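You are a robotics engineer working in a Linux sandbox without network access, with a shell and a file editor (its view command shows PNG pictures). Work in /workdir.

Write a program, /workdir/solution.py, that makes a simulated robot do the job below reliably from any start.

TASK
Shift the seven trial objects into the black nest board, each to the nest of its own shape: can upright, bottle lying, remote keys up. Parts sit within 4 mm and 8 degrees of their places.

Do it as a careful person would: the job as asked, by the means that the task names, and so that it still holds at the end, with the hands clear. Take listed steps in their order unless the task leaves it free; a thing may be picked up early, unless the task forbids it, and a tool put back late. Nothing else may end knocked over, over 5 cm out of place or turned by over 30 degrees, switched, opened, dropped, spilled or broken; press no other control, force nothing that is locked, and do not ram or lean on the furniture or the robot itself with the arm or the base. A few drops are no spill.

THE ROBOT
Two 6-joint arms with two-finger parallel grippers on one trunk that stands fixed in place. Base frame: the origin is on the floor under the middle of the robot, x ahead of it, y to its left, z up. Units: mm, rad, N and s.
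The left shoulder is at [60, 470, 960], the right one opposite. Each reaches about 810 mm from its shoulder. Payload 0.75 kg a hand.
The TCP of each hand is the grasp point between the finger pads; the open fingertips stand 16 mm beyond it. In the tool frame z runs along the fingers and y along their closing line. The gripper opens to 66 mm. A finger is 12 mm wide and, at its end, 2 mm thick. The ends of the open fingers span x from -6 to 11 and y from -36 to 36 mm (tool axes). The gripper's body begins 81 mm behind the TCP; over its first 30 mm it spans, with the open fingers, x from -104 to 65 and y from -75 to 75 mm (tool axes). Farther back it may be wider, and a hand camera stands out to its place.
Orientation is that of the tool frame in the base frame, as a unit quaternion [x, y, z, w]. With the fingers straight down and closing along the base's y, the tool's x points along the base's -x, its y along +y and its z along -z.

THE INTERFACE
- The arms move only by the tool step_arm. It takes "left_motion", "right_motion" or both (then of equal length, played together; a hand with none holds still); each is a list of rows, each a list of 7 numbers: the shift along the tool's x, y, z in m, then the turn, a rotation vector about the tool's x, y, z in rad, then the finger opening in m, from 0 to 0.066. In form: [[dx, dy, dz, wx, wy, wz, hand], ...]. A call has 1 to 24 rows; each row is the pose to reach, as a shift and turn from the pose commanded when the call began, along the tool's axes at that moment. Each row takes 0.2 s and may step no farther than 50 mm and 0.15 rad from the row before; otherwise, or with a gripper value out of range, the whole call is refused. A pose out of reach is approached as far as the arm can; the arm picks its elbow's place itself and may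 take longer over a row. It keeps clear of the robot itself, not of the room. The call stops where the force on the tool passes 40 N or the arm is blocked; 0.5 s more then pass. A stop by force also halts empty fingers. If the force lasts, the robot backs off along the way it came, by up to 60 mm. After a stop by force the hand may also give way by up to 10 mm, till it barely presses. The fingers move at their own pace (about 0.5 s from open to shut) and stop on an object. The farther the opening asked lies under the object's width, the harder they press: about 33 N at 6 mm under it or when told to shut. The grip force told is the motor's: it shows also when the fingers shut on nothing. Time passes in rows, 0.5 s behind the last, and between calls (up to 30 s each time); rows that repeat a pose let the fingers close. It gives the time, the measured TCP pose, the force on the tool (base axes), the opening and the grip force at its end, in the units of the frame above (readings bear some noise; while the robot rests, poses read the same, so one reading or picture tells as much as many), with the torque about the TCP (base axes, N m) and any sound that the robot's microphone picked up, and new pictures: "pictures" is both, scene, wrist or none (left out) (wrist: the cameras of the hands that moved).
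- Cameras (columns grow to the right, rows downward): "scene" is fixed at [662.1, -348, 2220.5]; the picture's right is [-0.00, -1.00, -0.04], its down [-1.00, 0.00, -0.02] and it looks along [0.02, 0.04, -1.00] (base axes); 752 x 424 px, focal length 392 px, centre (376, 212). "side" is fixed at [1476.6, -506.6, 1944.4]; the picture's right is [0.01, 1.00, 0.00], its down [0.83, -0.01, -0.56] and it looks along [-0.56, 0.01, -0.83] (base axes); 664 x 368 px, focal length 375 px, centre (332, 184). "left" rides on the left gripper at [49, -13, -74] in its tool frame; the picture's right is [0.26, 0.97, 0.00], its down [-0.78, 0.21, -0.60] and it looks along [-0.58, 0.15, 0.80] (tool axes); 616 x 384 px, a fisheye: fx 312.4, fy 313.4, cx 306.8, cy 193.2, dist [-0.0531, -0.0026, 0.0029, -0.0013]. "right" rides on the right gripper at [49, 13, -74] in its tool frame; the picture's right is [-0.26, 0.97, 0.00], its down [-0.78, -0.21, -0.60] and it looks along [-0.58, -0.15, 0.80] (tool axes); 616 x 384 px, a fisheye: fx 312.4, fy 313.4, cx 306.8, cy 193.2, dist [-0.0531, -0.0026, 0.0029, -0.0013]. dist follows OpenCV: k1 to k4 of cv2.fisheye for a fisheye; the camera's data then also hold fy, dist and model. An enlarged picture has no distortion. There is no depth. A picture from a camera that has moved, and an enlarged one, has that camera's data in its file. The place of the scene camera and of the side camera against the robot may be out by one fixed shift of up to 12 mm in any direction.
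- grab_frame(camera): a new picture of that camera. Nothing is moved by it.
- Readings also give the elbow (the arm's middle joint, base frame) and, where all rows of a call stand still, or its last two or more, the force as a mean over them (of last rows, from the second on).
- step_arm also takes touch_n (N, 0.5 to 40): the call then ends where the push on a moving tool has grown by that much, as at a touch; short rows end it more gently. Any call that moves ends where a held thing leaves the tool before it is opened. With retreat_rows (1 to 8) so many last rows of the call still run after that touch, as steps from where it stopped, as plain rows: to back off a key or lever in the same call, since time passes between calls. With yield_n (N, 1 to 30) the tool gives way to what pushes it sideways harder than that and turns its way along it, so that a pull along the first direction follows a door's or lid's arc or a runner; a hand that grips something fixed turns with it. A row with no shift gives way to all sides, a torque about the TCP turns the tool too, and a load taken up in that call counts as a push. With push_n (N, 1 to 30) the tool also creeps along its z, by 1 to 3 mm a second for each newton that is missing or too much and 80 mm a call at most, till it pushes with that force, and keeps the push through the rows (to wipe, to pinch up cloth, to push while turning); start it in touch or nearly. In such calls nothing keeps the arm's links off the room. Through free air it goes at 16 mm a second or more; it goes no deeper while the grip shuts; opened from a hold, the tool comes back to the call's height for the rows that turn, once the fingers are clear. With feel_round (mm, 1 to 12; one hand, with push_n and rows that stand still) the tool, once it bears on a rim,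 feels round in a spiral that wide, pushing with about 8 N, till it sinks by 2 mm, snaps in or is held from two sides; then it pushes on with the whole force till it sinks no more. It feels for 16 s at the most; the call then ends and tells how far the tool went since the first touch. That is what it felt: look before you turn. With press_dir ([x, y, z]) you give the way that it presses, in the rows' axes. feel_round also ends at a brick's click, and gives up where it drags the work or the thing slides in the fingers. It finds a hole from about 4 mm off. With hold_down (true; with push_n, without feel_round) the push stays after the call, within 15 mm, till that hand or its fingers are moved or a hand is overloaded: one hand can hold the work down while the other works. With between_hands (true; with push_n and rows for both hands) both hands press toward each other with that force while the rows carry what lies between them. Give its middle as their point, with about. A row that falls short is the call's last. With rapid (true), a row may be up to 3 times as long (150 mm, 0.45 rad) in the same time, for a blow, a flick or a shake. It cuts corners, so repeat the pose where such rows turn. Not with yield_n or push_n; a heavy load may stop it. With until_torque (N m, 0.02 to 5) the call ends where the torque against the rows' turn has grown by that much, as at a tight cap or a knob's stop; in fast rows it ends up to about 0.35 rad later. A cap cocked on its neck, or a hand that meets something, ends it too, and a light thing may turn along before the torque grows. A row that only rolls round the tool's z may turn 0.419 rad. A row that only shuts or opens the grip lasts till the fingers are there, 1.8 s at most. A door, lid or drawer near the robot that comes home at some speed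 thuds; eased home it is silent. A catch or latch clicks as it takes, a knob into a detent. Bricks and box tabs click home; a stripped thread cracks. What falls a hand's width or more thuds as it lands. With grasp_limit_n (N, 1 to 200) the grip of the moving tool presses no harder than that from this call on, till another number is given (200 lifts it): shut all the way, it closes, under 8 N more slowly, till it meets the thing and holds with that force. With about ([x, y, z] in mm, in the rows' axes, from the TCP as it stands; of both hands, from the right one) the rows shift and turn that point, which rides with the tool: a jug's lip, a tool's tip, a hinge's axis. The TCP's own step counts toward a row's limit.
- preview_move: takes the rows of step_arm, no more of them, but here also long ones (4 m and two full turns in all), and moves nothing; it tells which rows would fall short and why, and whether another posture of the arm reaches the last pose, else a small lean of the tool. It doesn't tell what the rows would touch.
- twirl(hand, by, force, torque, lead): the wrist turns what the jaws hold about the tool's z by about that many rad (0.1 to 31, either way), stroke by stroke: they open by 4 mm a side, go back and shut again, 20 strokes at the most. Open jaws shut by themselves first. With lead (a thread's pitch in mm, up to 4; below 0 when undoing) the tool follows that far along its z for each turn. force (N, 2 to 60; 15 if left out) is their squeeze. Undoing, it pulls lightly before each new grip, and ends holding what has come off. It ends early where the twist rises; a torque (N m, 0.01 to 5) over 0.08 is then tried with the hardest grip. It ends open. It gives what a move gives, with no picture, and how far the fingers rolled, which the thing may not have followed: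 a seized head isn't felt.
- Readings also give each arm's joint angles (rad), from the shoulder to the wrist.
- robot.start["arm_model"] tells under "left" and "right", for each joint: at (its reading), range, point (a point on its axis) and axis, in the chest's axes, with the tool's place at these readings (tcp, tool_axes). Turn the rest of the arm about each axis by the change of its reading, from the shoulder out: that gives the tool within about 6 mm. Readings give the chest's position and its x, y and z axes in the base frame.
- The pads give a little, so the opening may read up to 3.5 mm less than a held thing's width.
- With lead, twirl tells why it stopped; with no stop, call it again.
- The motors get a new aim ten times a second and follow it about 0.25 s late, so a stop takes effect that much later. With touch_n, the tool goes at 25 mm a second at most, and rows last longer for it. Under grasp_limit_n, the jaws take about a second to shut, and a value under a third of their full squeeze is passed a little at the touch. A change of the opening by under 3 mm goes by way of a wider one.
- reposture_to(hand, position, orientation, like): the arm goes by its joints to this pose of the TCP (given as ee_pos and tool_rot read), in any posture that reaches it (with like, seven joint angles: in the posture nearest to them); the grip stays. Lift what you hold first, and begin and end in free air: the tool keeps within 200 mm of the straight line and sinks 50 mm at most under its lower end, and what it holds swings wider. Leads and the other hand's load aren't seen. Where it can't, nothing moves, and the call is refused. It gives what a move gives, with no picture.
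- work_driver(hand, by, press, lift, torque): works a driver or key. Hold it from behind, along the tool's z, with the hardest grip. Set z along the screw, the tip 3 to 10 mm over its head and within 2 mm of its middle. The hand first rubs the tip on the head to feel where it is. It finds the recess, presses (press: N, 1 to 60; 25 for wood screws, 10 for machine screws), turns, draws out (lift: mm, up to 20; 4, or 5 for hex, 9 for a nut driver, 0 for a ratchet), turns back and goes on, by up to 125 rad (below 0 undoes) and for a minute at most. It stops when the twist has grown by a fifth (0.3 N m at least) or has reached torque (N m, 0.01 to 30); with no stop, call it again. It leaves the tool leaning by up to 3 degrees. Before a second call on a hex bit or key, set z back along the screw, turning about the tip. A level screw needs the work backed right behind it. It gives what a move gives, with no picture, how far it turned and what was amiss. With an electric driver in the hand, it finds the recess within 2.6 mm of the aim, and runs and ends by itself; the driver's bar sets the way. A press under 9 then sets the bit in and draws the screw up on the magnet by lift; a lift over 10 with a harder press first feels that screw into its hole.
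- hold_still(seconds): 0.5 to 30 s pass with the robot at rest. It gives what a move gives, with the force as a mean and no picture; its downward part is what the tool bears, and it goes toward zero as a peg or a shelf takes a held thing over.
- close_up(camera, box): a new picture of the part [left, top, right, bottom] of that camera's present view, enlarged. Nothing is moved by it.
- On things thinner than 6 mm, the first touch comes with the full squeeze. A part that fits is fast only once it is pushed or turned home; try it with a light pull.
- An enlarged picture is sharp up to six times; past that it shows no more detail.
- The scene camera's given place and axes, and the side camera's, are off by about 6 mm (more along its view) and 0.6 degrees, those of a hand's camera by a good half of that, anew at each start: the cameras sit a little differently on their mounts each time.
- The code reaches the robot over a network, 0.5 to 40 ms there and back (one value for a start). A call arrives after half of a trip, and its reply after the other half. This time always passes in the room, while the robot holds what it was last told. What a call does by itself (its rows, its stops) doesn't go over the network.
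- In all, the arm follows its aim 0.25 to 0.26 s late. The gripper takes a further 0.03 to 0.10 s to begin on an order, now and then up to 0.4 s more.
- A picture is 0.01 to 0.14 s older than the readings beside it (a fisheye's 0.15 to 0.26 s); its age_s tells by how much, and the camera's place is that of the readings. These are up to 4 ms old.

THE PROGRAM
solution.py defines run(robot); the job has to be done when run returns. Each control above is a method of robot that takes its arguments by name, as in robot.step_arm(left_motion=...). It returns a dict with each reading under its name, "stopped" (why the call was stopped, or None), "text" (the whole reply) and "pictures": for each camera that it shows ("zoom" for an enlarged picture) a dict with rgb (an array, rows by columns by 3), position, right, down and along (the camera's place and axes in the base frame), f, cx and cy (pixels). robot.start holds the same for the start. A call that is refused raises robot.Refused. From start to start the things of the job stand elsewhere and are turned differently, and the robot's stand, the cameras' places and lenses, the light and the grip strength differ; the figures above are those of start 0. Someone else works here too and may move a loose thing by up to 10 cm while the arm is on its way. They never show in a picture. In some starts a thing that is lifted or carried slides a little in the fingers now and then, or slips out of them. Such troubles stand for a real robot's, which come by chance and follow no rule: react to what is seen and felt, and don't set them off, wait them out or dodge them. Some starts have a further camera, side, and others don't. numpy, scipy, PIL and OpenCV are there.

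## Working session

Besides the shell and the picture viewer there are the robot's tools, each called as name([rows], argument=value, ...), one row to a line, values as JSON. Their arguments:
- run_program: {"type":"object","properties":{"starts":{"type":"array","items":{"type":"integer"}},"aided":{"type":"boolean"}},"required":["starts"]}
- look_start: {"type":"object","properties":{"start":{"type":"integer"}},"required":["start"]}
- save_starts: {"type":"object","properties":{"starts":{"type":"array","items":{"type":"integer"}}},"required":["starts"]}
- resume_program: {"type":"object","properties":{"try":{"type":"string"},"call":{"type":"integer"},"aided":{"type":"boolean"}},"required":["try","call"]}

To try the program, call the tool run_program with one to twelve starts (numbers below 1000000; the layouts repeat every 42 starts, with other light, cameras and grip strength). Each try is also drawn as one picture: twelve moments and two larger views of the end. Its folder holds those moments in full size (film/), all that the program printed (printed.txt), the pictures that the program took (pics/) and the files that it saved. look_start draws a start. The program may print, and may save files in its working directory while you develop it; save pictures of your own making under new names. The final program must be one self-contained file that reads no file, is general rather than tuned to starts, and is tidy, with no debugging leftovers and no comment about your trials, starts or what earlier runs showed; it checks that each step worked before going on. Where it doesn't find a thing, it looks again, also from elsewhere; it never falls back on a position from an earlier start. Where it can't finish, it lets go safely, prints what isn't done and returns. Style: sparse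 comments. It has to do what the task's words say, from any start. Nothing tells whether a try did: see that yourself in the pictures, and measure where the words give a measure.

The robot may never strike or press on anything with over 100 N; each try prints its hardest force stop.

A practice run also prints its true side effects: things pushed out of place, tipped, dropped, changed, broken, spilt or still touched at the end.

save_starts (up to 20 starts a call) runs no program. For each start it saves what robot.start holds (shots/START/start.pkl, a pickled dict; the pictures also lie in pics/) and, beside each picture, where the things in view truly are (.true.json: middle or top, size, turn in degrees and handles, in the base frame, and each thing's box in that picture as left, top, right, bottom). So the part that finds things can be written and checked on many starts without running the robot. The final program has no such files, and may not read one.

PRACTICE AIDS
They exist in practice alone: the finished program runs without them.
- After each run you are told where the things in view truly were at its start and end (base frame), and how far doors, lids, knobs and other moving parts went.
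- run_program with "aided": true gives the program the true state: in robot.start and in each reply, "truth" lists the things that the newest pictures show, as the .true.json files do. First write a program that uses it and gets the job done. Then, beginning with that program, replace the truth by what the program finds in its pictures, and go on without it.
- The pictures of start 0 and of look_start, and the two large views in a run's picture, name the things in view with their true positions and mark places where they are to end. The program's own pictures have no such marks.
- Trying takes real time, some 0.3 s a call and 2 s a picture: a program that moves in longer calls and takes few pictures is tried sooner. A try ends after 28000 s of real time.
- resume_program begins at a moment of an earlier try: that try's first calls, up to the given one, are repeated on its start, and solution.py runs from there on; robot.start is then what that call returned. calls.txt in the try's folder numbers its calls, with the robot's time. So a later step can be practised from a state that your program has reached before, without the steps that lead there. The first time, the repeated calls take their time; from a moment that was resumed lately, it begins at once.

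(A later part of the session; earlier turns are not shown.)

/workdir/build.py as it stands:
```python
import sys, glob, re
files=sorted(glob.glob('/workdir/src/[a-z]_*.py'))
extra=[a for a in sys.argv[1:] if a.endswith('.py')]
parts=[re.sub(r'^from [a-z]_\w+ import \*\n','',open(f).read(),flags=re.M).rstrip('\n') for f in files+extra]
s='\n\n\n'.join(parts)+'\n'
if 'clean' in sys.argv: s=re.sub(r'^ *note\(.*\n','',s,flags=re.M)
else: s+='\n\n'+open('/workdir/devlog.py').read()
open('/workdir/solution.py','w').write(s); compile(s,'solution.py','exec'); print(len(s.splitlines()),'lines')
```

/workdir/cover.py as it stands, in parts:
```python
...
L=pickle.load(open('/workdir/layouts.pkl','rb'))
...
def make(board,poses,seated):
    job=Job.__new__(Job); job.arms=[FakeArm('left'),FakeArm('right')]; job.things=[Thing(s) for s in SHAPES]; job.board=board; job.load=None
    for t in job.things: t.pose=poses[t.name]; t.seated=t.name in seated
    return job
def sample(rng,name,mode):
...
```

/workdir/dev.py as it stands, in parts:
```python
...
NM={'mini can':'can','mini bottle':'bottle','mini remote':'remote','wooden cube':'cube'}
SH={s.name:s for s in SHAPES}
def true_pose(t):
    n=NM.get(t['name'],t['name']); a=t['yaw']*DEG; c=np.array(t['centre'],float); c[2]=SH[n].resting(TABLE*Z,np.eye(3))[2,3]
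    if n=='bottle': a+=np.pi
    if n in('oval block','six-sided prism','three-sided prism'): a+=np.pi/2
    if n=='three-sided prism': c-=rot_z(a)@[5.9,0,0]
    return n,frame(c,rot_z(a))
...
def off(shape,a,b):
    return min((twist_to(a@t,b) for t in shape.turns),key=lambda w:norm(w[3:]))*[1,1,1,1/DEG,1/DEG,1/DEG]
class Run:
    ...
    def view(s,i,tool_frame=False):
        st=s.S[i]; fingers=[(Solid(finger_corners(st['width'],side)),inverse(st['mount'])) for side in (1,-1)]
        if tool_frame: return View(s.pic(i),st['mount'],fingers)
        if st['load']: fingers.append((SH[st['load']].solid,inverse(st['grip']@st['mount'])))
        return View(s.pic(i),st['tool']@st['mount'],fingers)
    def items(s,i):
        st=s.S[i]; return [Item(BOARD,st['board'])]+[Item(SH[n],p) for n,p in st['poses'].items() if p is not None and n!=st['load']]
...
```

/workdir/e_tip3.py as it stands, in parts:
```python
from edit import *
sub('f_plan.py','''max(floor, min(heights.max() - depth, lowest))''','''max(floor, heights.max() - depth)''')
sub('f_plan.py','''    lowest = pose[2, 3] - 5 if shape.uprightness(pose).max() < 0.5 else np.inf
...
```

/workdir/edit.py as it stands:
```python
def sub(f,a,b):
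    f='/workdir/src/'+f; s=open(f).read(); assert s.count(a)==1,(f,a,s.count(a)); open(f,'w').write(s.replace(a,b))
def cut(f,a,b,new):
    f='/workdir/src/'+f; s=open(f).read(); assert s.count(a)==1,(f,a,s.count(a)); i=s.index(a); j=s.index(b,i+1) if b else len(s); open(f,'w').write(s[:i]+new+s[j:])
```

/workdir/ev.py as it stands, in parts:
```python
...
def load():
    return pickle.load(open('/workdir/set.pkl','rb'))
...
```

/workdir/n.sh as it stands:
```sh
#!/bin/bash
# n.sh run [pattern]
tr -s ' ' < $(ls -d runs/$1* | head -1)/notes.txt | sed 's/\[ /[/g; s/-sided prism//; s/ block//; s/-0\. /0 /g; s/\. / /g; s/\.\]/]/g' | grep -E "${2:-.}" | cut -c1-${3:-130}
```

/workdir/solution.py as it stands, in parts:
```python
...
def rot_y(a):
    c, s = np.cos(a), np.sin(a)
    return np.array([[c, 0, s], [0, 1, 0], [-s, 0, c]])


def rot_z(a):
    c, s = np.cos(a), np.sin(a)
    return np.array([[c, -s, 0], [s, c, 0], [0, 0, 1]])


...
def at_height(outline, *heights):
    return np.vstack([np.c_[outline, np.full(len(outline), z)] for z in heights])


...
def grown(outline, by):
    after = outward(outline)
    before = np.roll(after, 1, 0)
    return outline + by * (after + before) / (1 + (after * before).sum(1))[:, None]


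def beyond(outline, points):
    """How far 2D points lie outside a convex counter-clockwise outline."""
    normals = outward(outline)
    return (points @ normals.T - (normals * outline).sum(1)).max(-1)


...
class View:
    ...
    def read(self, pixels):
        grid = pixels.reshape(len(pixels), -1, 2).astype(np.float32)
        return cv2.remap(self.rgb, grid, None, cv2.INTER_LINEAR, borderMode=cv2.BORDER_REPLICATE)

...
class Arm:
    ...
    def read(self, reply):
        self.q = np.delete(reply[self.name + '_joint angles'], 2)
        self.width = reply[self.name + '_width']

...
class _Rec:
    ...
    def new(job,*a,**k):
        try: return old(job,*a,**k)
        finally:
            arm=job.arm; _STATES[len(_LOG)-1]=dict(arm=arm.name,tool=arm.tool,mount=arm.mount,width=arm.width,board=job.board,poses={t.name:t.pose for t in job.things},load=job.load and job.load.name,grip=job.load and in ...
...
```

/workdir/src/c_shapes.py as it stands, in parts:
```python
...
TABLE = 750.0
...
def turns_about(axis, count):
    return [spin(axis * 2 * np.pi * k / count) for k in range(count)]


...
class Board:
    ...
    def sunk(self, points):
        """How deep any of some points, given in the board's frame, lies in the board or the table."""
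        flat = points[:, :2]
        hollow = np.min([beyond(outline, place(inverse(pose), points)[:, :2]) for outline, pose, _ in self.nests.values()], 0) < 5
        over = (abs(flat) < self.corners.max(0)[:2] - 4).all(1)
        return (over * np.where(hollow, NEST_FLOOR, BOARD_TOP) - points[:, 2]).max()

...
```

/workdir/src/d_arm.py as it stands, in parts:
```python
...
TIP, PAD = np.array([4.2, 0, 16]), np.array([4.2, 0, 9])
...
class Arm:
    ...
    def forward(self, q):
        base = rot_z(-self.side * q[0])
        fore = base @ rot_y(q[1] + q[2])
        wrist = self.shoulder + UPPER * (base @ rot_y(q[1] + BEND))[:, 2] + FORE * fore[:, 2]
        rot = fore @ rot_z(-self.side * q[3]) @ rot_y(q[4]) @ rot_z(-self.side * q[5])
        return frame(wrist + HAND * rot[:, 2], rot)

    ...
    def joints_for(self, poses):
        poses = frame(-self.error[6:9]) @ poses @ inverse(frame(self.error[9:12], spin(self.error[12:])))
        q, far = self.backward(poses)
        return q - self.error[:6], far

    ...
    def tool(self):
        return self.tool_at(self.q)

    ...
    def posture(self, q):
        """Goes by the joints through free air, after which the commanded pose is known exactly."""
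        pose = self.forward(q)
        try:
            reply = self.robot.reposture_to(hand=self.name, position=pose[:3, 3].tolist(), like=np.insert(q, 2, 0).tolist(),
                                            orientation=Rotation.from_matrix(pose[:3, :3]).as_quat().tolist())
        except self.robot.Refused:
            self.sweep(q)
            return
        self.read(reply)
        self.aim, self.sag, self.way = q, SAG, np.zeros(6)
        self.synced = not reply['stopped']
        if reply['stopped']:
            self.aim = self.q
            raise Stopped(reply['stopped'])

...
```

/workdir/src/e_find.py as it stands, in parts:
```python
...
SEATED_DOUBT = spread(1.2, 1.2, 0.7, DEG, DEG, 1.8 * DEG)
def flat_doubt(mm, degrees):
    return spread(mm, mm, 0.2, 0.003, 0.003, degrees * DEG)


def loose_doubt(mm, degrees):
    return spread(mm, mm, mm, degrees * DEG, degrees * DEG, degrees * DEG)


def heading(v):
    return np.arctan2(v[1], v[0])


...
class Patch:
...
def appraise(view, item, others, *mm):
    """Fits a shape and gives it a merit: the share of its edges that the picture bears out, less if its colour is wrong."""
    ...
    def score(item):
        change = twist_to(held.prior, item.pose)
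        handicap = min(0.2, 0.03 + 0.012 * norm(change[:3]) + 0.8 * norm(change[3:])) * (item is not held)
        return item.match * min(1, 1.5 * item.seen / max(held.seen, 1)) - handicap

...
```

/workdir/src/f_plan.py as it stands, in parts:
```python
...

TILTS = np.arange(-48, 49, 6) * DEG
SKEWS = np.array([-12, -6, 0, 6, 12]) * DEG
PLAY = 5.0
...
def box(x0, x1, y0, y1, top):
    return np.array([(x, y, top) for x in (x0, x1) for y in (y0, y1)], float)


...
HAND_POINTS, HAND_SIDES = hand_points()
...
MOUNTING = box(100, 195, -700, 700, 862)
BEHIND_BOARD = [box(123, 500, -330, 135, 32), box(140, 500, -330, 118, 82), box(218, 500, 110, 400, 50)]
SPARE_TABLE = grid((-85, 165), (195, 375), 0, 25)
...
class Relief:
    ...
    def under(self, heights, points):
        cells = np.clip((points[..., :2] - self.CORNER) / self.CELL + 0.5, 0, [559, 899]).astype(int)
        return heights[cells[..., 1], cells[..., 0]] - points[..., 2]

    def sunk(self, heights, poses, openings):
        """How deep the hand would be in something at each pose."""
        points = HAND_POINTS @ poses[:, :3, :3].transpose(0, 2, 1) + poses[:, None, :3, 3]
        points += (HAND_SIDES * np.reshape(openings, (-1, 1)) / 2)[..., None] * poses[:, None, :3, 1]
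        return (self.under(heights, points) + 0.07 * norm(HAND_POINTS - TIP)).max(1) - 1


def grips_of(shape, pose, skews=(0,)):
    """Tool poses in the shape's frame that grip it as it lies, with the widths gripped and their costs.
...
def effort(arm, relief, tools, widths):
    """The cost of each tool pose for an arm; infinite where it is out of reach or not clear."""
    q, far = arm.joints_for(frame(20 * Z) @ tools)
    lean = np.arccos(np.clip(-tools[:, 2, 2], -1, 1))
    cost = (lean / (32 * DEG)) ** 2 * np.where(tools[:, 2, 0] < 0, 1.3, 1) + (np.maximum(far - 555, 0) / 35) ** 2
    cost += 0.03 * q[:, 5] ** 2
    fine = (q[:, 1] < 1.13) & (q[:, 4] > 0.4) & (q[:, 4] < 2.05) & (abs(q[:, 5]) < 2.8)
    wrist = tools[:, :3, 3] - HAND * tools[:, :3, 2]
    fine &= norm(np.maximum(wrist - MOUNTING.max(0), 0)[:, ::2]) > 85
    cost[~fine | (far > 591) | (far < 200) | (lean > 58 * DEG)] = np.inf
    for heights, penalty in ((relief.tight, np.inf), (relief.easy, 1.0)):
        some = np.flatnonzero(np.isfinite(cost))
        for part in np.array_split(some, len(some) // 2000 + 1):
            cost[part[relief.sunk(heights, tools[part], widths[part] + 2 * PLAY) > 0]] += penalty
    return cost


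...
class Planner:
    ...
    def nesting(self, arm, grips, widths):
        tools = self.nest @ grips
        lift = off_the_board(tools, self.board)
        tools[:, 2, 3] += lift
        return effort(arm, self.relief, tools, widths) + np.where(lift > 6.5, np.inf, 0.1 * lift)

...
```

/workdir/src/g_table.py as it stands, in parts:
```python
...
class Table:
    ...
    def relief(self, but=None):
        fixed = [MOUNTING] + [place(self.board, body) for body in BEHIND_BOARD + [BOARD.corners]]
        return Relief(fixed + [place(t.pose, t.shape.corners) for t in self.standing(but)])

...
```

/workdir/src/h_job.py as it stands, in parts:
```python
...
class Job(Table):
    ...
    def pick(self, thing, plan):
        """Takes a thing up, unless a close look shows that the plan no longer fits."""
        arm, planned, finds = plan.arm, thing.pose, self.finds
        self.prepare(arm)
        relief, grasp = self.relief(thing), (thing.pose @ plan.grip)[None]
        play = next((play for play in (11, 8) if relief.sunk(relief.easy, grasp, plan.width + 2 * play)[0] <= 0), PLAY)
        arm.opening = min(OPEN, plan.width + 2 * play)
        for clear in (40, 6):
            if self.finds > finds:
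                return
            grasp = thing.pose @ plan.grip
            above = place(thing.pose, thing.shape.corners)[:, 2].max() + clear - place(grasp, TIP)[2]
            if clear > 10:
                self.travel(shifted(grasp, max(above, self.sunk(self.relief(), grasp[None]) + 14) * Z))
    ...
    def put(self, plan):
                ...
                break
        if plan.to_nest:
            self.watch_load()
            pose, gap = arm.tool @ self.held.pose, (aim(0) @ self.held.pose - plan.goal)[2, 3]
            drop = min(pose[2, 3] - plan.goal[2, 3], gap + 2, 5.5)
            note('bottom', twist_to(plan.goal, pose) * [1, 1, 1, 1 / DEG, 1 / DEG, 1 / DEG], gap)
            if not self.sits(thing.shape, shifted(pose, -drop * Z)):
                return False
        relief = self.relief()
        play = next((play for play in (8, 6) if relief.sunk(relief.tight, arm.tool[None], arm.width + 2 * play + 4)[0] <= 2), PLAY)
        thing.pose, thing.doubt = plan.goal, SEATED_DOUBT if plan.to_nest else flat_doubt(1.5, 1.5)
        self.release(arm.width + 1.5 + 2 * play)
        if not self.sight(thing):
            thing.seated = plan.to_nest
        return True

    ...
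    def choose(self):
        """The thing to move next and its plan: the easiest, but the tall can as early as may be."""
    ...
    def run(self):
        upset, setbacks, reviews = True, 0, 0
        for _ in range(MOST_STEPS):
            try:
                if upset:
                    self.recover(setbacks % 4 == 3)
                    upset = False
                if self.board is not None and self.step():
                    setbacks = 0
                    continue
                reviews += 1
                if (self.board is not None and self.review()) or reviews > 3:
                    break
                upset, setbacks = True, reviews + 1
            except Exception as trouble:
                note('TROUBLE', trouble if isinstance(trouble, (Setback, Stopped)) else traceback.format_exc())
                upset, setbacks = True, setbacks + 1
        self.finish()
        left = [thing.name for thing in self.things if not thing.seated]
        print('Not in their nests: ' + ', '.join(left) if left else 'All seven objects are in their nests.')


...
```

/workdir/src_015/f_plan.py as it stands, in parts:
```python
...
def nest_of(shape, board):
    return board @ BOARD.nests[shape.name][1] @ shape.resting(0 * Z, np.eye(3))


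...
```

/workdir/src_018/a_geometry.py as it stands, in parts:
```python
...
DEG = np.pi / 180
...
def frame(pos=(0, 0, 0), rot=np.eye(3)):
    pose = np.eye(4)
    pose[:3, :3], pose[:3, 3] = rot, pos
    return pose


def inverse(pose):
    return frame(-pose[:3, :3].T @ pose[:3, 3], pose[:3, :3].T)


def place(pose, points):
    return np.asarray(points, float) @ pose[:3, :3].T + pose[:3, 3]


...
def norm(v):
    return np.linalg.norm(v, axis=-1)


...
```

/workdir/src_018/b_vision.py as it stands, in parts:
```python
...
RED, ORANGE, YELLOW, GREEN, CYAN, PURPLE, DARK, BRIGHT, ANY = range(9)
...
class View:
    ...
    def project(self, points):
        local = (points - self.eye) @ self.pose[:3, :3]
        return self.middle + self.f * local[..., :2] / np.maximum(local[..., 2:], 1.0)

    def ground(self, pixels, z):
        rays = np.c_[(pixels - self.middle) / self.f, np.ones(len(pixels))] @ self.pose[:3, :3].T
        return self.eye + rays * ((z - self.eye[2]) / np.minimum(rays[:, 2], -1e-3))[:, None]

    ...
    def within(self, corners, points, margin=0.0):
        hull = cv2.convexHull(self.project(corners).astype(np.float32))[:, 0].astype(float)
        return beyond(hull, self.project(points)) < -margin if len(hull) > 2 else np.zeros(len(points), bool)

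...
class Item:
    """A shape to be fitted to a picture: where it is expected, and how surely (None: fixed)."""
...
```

```bash
cd /workdir && cat > t7.py <<'E'
from cover import *
import f_plan
np.set_printoptions(precision=1)
for k,name in ((5,'oval block'),(4,None),(29,None)):
    board,P=L[k]; print(k,board[:2,3],{n[:4]:(p[:2,3].round().astype(int).tolist(),round(heading(p[:3,0])/DEG)) for n,p in P.items()})
board,P=L[5]; Q={n:nest_of(SH[n],board) for n in P}; Q['oval block']=P['oval block']; job=make(board,Q,set(Q)-{'oval block'}); t=job.things[3]; rel=job.relief(t)
g,w,c=grips_of(t.shape,t.pose,SKEWS); T=t.pose@g
for arm in job.arms:
    q,far=arm.joints_for(frame(20*Z)@T); ok=(q[:,1]<1.13)&(far<591)&(q[:,4]>0.4)&(abs(q[:,5])<2.8); s=rel.sunk(rel.tight,T,w+10)
    print(arm.name,ok.sum(),np.sort(s[ok])[:6],'far',far.min(),'q1',q[:,1].min())
    for i in np.flatnonzero(ok)[np.argsort(s[ok])[:3]]:
        pts=place(T[i],HAND_POINTS+np.outer(HAND_SIDES,Y)*(w[i]+10)/2); d=rel.under(rel.tight,pts)+0.07*norm(HAND_POINTS-TIP)-1; j=d.argmax()
        print('  ',T[i][2,:3].round(2),w[i],HAND_POINTS[j],place(inverse(board),pts[j]),d[j])
E
python3 t7.py; ls -d runs/*start47 runs/*start5 runs/*start89 2>/dev/null
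```

```text
5 [ 431.5 -220. ] {'can': ([359, 68], -59), 'bott': ([403, 142], 1), 'remo': ([557, 76], 115), 'cube': ([529, -24], -39), 'thre': ([455, 46], 39), 'six-': ([393, -41], -151), 'oval': ([600, -33], 119)}
4 [ 431.5 -270. ] {'can': ([331, 3], -3), 'bott': ([414, 100], 10), 'remo': ([552, 54], -94), 'cube': ([509, -58], -163), 'thre': ([404, -19], 3), 'six-': ([417, -84], -12), 'oval': ([615, 91], 56)}
29 [ 431.5 -270. ] {'can': ([357, -81], -41), 'bott': ([396, 115], 0), 'remo': ([558, 85], 38), 'cube': ([482, -92], -63), 'thre': ([458, 26], -15), 'six-': ([564, -91], 109), 'oval': ([582, -13], 2)}
left 0 [] far 580.267718325024 q1 1.1413821639531696
right 36 [21.4 24.1 26.2 26.4 27.  28.9] far 535.1252413156437 q1 0.9518903238773302
   [-0.6 -0.2 -0.8] 55.961135461880055 [ 25.1 -25.5 -41. ] [152.9 119.6  64.2] 21.43901009454809
   [-0.6 -0.2 -0.8] 57.00518072319572 [ 25.1 -25.5 -41. ] [153.1 119.2  61.5] 24.128411159104683
   [ 0.6  0.2 -0.8] 55.961135270796106 [-24.7  25.5 -41. ] [147.7 115.7  59.6] 26.19981933832435
runs/013_start5
runs/014_start5
```

```bash
cd /workdir && ./n.sh 014_start5 'PLAN oval'; python3 - <<'E'
from dev import *
import json,collections
seen=collections.defaultdict(list)
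for d in sorted(glob.glob('runs/019_*'))+sorted(glob.glob('runs/017_*')):
    R=Run(d[5:]); T=R.L[0][2]['truth']; pb=[t for t in T if t['name']=='peg board']
    if not pb: continue
    o=np.array(pb[0]['centre'])+[-163.5,-40,0]; o[2]=750
    for t in T:
        if NM.get(t['name'],t['name']) not in SH: seen[(t['name'],tuple(t.get('size') or ()))].append(tuple((np.array(t['centre'])-o).round().astype(int).tolist()))
for k,v in seen.items(): print(k,sorted(set(v))[:4],len(set(v)))
E
```

```text
229 PLAN oval left 11.39 False [-48 -0]
243 PLAN oval left 12.69 False [-47.6 6.1]
267 PLAN oval right 1.60 True [-6 0]
('wooden peg', (20.0, 20.0, 70.0)) [(162, 100, 43), (228, 42, 35), (236, -18, 35)] 3
('turntable run button', ()) [(256, 165, 40)] 1
('peg board', (180.0, 70.0, 28.0)) [(164, 40, 14)] 1
('turntable platter', ()) [(398, 245, 46)] 1
('tennis ball', (66.0, 66.0, 66.0)) [(146, -202, 37), (152, -152, 37), (154, -192, 37), (164, -202, 37)] 15
('scan turntable', (240.0, 345.0, 302.0)) [(396, 245, 151)] 1
('small grey tray', (95.0, 95.0, 22.0)) [(146, -202, 11), (152, -152, 11), (154, -192, 11), (164, -194, 11)] 10
('letter block', (34.0, 34.0, 34.0)) [(324, 25, 17), (358, -30, 17)] 2
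```

```bash
cd /workdir && python3 - <<'E'
from edit import *
sub('f_plan.py','box(140, 500, -330, 118, 82), box(218, 500, 110, 400, 50)]','box(147, 500, -330, 114, 82), box(110, 500, -330, -115, 74),\n                box(218, 500, 110, 400, 50)]')
sub('f_plan.py','np.arange(-48, 49, 6)','np.arange(-54, 55, 6)')
E
(OMP_NUM_THREADS=1 timeout 570 python3 cover2.py all 1 > v/c2.txt 2>&1 &) ; OMP_NUM_THREADS=1 timeout 570 python3 cover2.py all 0; sleep 15; cat v/c2.txt
```

```text
0:9/6.5 2:9/3.6 4:10/10.0 6:10/4.3 8:9/4.5 10:9/3.6 12:9/3.8 14:7/4.0 16:9/4.7 18:9/6.4 20:10/4.4 22:10/4.5 24:10/5.2 26:9/3.6 29:9/7.6 31:9/3.6 33:9/3.7 35:10/5.4 37:8/4.4 39:10/4.3 41:11/4.3 1:8/4.5 3:10/4.7 5:10/15.7 7:11/4.7 9:9/6.8 11:9/3.6 13:8/4.5 15:10/4.2 17:8/3.6 19:9/4.3 21:9/3.7 23:9/3.6 25:9/3.9 27:8/5.0 30:7/4.0 32:10/6.6 34:9/6.0 36:9/6.1 38:10/6.1 40:8/3.5 
```

```bash
cd /workdir && (OMP_NUM_THREADS=1 timeout 570 python3 cover.py moved 70 1 > v/c2.txt 2>&1 &) ; OMP_NUM_THREADS=1 timeout 570 python3 cover.py moved 70 2; sleep 10; cat v/c2.txt
```

```text
cube tips 0 none: 0 cost [1.4 4.5] 0.5s 
three-sided prism tips 0 none: 0 cost [1.7 3.6] 0.7s 
six-sided prism tips 0 none: 0 cost [0.4 1.7] 0.5s 
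oval block tips 0 none: 3 cost [3.4 5.9] 1.7s 0:[527,-4][196,166] 0:[564,-61][133,159] 0:[606,17][174,237]
remote tips 0 none: 3 cost [3.8 6.4] 1.0s 0:[607,114][176,334] 0:[589,100][158,320] 0:[608,116][177,386]
bottle tips 0 none: 1 cost [2.2 3.9] 1.0s 0:[224,179][-107,349]
can tips 0 none: 0 cost [0.4 3.2] 1.6s 
cube tips 0 none: 0 cost [1.6 5.3] 0.6s 
three-sided prism tips 0 none: 0 cost [1.9 4.2] 0.6s 
six-sided prism tips 0 none: 0 cost [0.4 1.6] 0.4s 
oval block tips 0 none: 4 cost [2.6 5.2] 1.0s 0:[611,-6][180,164] 0:[617,-9][186,261] 0:[526,-117][145,153] 0:[623,111][192,331]
remote tips 0 none: 0 cost [3.7 6.5] 1.1s 
bottle tips 0 none: 0 cost [3.  3.9] 1.2s 
can tips 0 none: 0 cost [1.1 3.4] 1.8s 
```

```bash
cd /workdir && python3 - <<'E'
from edit import *
sub('f_plan.py','''    cost += 0.03 * q[:, 5] ** 2
    fine = (q[:, 1] < 1.13)''','''    cost += 0.03 * q[:, 5] ** 2 + 60 * np.maximum(q[:, 1] - 1.13, 0)
    fine = (q[:, 1] < 1.175)''')
E
cat > t8.py <<'E'
from cover import *
import cover
ERR=[]
for d in sorted(glob.glob('runs/019_*')+glob.glob('runs/017_*')):
    S=pickle.load(open(d+'/states.pkl','rb')); e={}
    for k in sorted(S): e[S[k]['arm']]=S[k]['error']
    if len(e)==2: ERR.append(e)
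def solo(board,P,name,e):
    Q={n:nest_of(SH[n],board) for n in P}; Q[name]=P[name]; job=make(board,Q,set(Q)-{name})
    for a in job.arms: a.error=e[a.name]
    th,plan=job.choose(); return plan.cost if th else np.inf
if sys.argv[1]=='0':
  for k,name in ((5,'oval block'),(4,'oval block'),(29,'oval block'),(29,'remote'),(9,'remote'),(0,'oval block')):
    print(k,name,np.sort([solo(*L[k],name,e) for e in ERR[:14]]).round(0),flush=True)
else:
  rng=np.random.default_rng(1)
  for name in ('oval block','remote'):
    bad=[]
    for i in range(130):
        k,board,P=sample(rng,name,'moved')
        if not np.isfinite(solo(board,P,name,ERR[i%len(ERR)])): bad.append(place(inverse(board),P[name][:3,3])[:2].round().astype(int).tolist())
    print(name,len(bad),bad,flush=True)
E
(OMP_NUM_THREADS=1 timeout 570 python3 t8.py 1 > v/c2.txt 2>&1 &) ; OMP_NUM_THREADS=1 timeout 570 python3 t8.py 0; sleep 100; cat v/c2.txt
```

```text
5 oval block [12. 12. 14. 14. 14. 15. 16. 16. 16. 16. 16. 16. 16. 17.]
4 oval block [ 7.  7.  9. 10. 10. 10. 10. 10. 10. 10. 10. 10. 10. 10.]
29 oval block [ 4.  5.  5.  6.  6.  7.  7.  7.  7.  7.  9. 11. 11. 16.]
29 remote [6. 7. 7. 7. 7. 8. 8. 8. 8. 8. 8. 8. 8. 9.]
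9 remote [6. 6. 6. 7. 7. 7. 7. 7. 7. 7. 7. 8. 8. 8.]
0 oval block [6. 6. 6. 6. 6. 6. 6. 7. 7. 7. 7. 7. 7. 8.]
oval block 3 [[190, 166], [198, 202], [164, 155]]
remote 4 [[136, 298], [199, 362], [154, 326], [174, 294]]
```

```bash
cd /workdir && cp -r src src_027 && python3 build.py clean && (python3 -m pyflakes solution.py || python3 -m flake8 --version); awk 'length>120 {print FILENAME": "FNR": "length}' solution.py | wc -l; awk 'length>125 {print FNR": "length}' solution.py | tr '\n' ' '; python3 - <<'E'
import ast,collections,re
s=open('/workdir/solution.py').read(); t=ast.parse(s)
words=collections.Counter(re.findall(r'[A-Za-z_]\w*',s))
print('used once:',[n.name for n in ast.walk(t) if isinstance(n,(ast.FunctionDef,ast.ClassDef)) and words[n.name]<2],[n.id for n in ast.walk(t) if isinstance(n,ast.Name) and isinstance(n.ctx,ast.Store) and words[n.id]<2])
for f in ast.walk(t):
    if isinstance(f,ast.FunctionDef):
        st={n.id for n in ast.walk(f) if isinstance(n,ast.Name) and isinstance(n.ctx,ast.Store)}|{a.arg for a in f.args.args}|{h.name for h in ast.walk(f) if isinstance(h,ast.ExceptHandler) and h.name}
        ld={n.id for n in ast.walk(f) if isinstance(n,ast.Name) and isinstance(n.ctx,ast.Load)}
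        if st-ld-{'_','self'}: print(f.name,st-ld-{'_','self'})
attrs=collections.Counter(n.attr for n in ast.walk(t) if isinstance(n,ast.Attribute) and isinstance(n.ctx,ast.Load))
print('attrs never read',{n.attr for n in ast.walk(t) if isinstance(n,ast.Attribute) and isinstance(n.ctx,ast.Store) and not attrs[n.attr]})
E
```

```text
1652 lines
18
523: 130 869: 128 881: 126 928: 126 1542: 131 used once: [] []
samples {'pose'}
run {'trouble'}
attrs never read set()
python3.13: No module named pyflakes
python3.13: No module named flake8
```

```bash
cd /workdir && awk 'length>120 {print FILENAME": "$0}' src/*.py | grep -v "note(" | sed 's/^src\///'
```

```text
b_vision.py:         coloured = np.maximum((inside - outside) / 0.3, np.minimum(contrast * (0.6 + 0.4 * inside), 1.05 + 0.25 * inside))
c_shapes.py:     return Shape('bottle', [(body, ANY), (cap, ANY)], label, (CYAN, core, 9000), turns_about(X, 4), [], holds, fair=0.68)
c_shapes.py:         self.loops = [([place(pose, at_height(grown(outline, by), z)) for by, z in ((1, 0), (1, 7.8), (2.7, 9.9))], colour)
c_shapes.py:         hollow = np.min([beyond(outline, place(inverse(pose), points)[:, :2]) for outline, pose, _ in self.nests.values()], 0) < 5
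d_arm.py: FINGER = np.array([(16, -0.8, 9.2, -0.1, 1.7), (-24, -14.7, 17.2, 3.7, 19.2), (-45, -27, 27, 4, 27), (-70, -29, 29, 4, 27)])
d_arm.py:             reply = self.robot.reposture_to(hand=self.name, position=pose[:3, 3].tolist(), like=np.insert(q, 2, 0).tolist(),
e_find.py:         x, y = np.clip((self.view.project(points) - self.middle) / self.pitch + self.HALF + 0.5, 0, 2 * self.HALF).astype(int).T
e_find.py:         return score.max(), frame(self.view.ground(self.view.project(pose[None, :3, 3]) + shift, pose[2, 3])[0], pose[:3, :3])
e_find.py:     """Fits a shape and gives it a merit: the share of its edges that the picture bears out, less if its colour is wrong."""
e_find.py:     return [appraise(view, Item(shape, pose, doubt), others, 5, 4, 3, 2, 1.3, 0.9) for _, pose in guesses[:4 * len(tilts)]]
e_find.py:         empty = max([looks for nest, looks in nests.values() if norm(view.ground(pixel, nest[2] + 5) - nest) < 16], default=0)
f_plan.py:         self.tight, self.easy = (cv2.dilate(heights, cv2.getStructuringElement(cv2.MORPH_ELLIPSE, (n, n))) for n in (3, 11))
f_plan.py:         onward = [self.cheapest(arm, spots, grips, widths, costs + self.nesting(arm, grips, widths))[0] for arm in self.arms]
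f_plan.py:         """The best plan from grips on offer; plans by way of a spot are sought only if they may cost less than within."""
g_table.py:                 thing.doubt = new.doubt if thing.seated else flat_doubt(2, 3) if new.doubt[2, 2] < 1 else loose_doubt(3, 5)
g_table.py:         pose = frame(np.r_[(point - 45 * way / norm(way))[:2], TABLE + 190], rot_z(heading(way)) @ rot_y(np.pi - 8 * DEG))
h_job.py:         play = next((play for play in (8, 6) if relief.sunk(relief.tight, arm.tool[None], arm.width + 2 * play + 4)[0] <= 2), PLAY)
h_job.py:         if self.misses == 0 and not plan.to_nest and np.isfinite(effort(arm, planner.relief, plan.goal @ grip, width)[0]):
```

```bash
cd /workdir && python3 - <<'E'
from edit import *
sub('b_vision.py','''        coloured = np.maximum((inside - outside) / 0.3, np.minimum(contrast * (0.6 + 0.4 * inside), 1.05 + 0.25 * inside))
''','''        shaded = np.minimum(contrast * (0.6 + 0.4 * inside), 1.05 + 0.25 * inside)
        coloured = np.maximum((inside - outside) / 0.3, shaded)
''')
sub('c_shapes.py','''(CYAN, core, 9000), turns_about(X, 4), [], holds, fair=0.68)''','''(CYAN, core, 9000), turns_about(X, 4), [],
                 holds, fair=0.68)''')
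sub('c_shapes.py','''        self.loops = [([place(pose, at_height(grown(outline, by), z)) for by, z in ((1, 0), (1, 7.8), (2.7, 9.9))], colour)
''','''        wall = (1, 0), (1, 7.8), (2.7, 9.9)
        self.loops = [([place(pose, at_height(grown(outline, by), z)) for by, z in wall], colour)
''')
sub('c_shapes.py','''        flat = points[:, :2]
        hollow = np.min([beyond(outline, place(inverse(pose), points)[:, :2]) for outline, pose, _ in self.nests.values()], 0) < 5
        over = (abs(flat) <''','''        gaps = [beyond(outline, place(inverse(pose), points)[:, :2]) for outline, pose, _ in self.nests.values()]
        hollow = np.min(gaps, 0) < 5
        over = (abs(points[:, :2]) <''')
sub('d_arm.py','''19.2), (-45, -27''','''19.2),
                   (-45, -27''')
sub('d_arm.py','''        pose = self.forward(q)
        try:
            reply = self.robot.reposture_to(hand=self.name, position=pose[:3, 3].tolist(), like=np.insert(q, 2, 0).tolist(),
''','''        pose, joints = self.forward(q), np.insert(q, 2, 0)
        try:
            reply = self.robot.reposture_to(hand=self.name, position=pose[:3, 3].tolist(), like=joints.tolist(),
''')
sub('e_find.py','''        x, y = np.clip((self.view.project(points) - self.middle) / self.pitch + self.HALF + 0.5, 0, 2 * self.HALF).astype(int).T
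''','''        cells = (self.view.project(points) - self.middle) / self.pitch + self.HALF + 0.5
        x, y = np.clip(cells, 0, 2 * self.HALF).astype(int).T
''')
sub('e_find.py','''        return score.max(), frame(self.view.ground(self.view.project(pose[None, :3, 3]) + shift, pose[2, 3])[0], pose[:3, :3])
''','''        middle = self.view.ground(self.view.project(pose[None, :3, 3]) + shift, pose[2, 3])[0]
        return score.max(), frame(middle, pose[:3, :3])
''')
sub('e_find.py','Fits a shape and gives it a merit: the share of its edges that the picture bears out, less if its colour is wrong.','Fits a shape and gives it a merit: the share of its edges that the picture bears out, less for a wrong colour.')
sub('e_find.py','''    return [appraise(view, Item(shape, pose, doubt), others, 5, 4, 3, 2, 1.3, 0.9) for _, pose in guesses[:4 * len(tilts)]]
''','''    items = [Item(shape, pose, doubt) for _, pose in guesses[:4 * len(tilts)]]
    return [appraise(view, item, others, 5, 4, 3, 2, 1.3, 0.9) for item in items]
''')
sub('e_find.py','''        empty = max([looks for nest, looks in nests.values() if norm(view.ground(pixel, nest[2] + 5) - nest) < 16], default=0)
''','''        near = [looks for nest, looks in nests.values() if norm(view.ground(pixel, nest[2] + 5) - nest) < 16]
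        empty = max(near, default=0)
''')
sub('f_plan.py','''        self.tight, self.easy = (cv2.dilate(heights, cv2.getStructuringElement(cv2.MORPH_ELLIPSE, (n, n))) for n in (3, 11))
''','''        discs = [cv2.getStructuringElement(cv2.MORPH_ELLIPSE, (n, n)) for n in (3, 11)]
        self.tight, self.easy = (cv2.dilate(heights, kernel) for kernel in discs)
''')
sub('f_plan.py','''self.nesting(arm, grips, widths))[0] for arm in self.arms]''','''self.nesting(arm, grips, widths))[0]
                  for arm in self.arms]''')
sub('f_plan.py','The best plan from grips on offer; plans by way of a spot are sought only if they may cost less than within.','The best plan from grips on offer; a way over a spot is sought only if it may cost less than within.')
sub('g_table.py','''                thing.doubt = new.doubt if thing.seated else flat_doubt(2, 3) if new.doubt[2, 2] < 1 else loose_doubt(3, 5)
''','''                doubt = flat_doubt(2, 3) if new.doubt[2, 2] < 1 else loose_doubt(3, 5)
                thing.doubt = SEATED_DOUBT if thing.seated else doubt
''')
sub('g_table.py','''        pose = frame(np.r_[(point - 45 * way / norm(way))[:2], TABLE + 190], rot_z(heading(way)) @ rot_y(np.pi - 8 * DEG))
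''','''        rot = rot_z(heading(way)) @ rot_y(np.pi - 8 * DEG)
        pose = frame(np.r_[(point - 45 * way / norm(way))[:2], TABLE + 190], rot)
''')
sub('h_job.py','''        relief = self.relief()
        play = next((play for play in (8, 6) if relief.sunk(relief.tight, arm.tool[None], arm.width + 2 * play + 4)[0] <= 2), PLAY)
''','''        relief, tool = self.relief(), arm.tool[None]
        play = next((mm for mm in (8, 6) if relief.sunk(relief.tight, tool, arm.width + 2 * mm + 4)[0] <= 2), PLAY)
''')
sub('h_job.py','''next((play for play in (11, 8) if relief.sunk(relief.easy, grasp, plan.width + 2 * play)[0] <= 0), PLAY)''','''next((mm for mm in (11, 8) if relief.sunk(relief.easy, grasp, plan.width + 2 * mm)[0] <= 0), PLAY)''')
sub('h_job.py','''        if self.misses == 0 and not plan.to_nest and np.isfinite(effort(arm, planner.relief, plan.goal @ grip, width)[0]):
''','''        if not (self.misses or plan.to_nest) and effort(arm, planner.relief, plan.goal @ grip, width)[0] < np.inf:
''')
sub('h_job.py','''                upset, setbacks = True, setbacks + 1
''','''                print('Setback:', trouble)
                upset, setbacks = True, setbacks + 1
''')
E
python3 build.py clean; awk 'length>120' solution.py | wc -l; python3 build.py
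cat > check.py <<'E'
"""Nest errors from the truth in the run's last replies (aided runs)."""
from dev import *
for d in sorted(glob.glob('/workdir/runs/'+sys.argv[1]+'*')):
    L=pickle.load(open(d+'/log.pkl','rb')); last={}; 
    for n,k,r in L:
        if not isinstance(r,str):
            for t in r.get('truth') or []: last[t['name']]=t
    board=frame(np.array(last['peg board']['centre'])*[1,1,0]+[-163.5,-40,750]); out=[]
    for n,t in last.items():
        if NM.get(n,n) in SH:
            name,p=true_pose(t); p[2,3]=t['centre'][2]; sh=SH[name]; o=off(sh,nest_of(sh,board),p)
            out.append((norm(o[:3]),0 if name in('can','bottle','cube') else abs(o[5])))
    print(d.split('/')[-1],len(out),np.max(out,0).round(1),end=' | ')
E
python3 check.py 019
```

```text
1665 lines
0
1721 lines
019_start100 7 [1.8 1. ] | 019_start101 7 [1.6 1. ] | 019_start102 7 [1.2 3. ] | 019_start103 7 [1.9 1. ] | 019_start90 7 [1.8 1. ] | 019_start92 7 [1.5 2. ] | 019_start93 7 [1.2 1. ] | 019_start94 7 [1.5 1. ] | 019_start95 7 [1.8 2. ] | 019_start96 7 [1.8 0. ] | 019_start98 7 [2.7 1. ] | 019_start99 7 [1.8 0. ] | 
```

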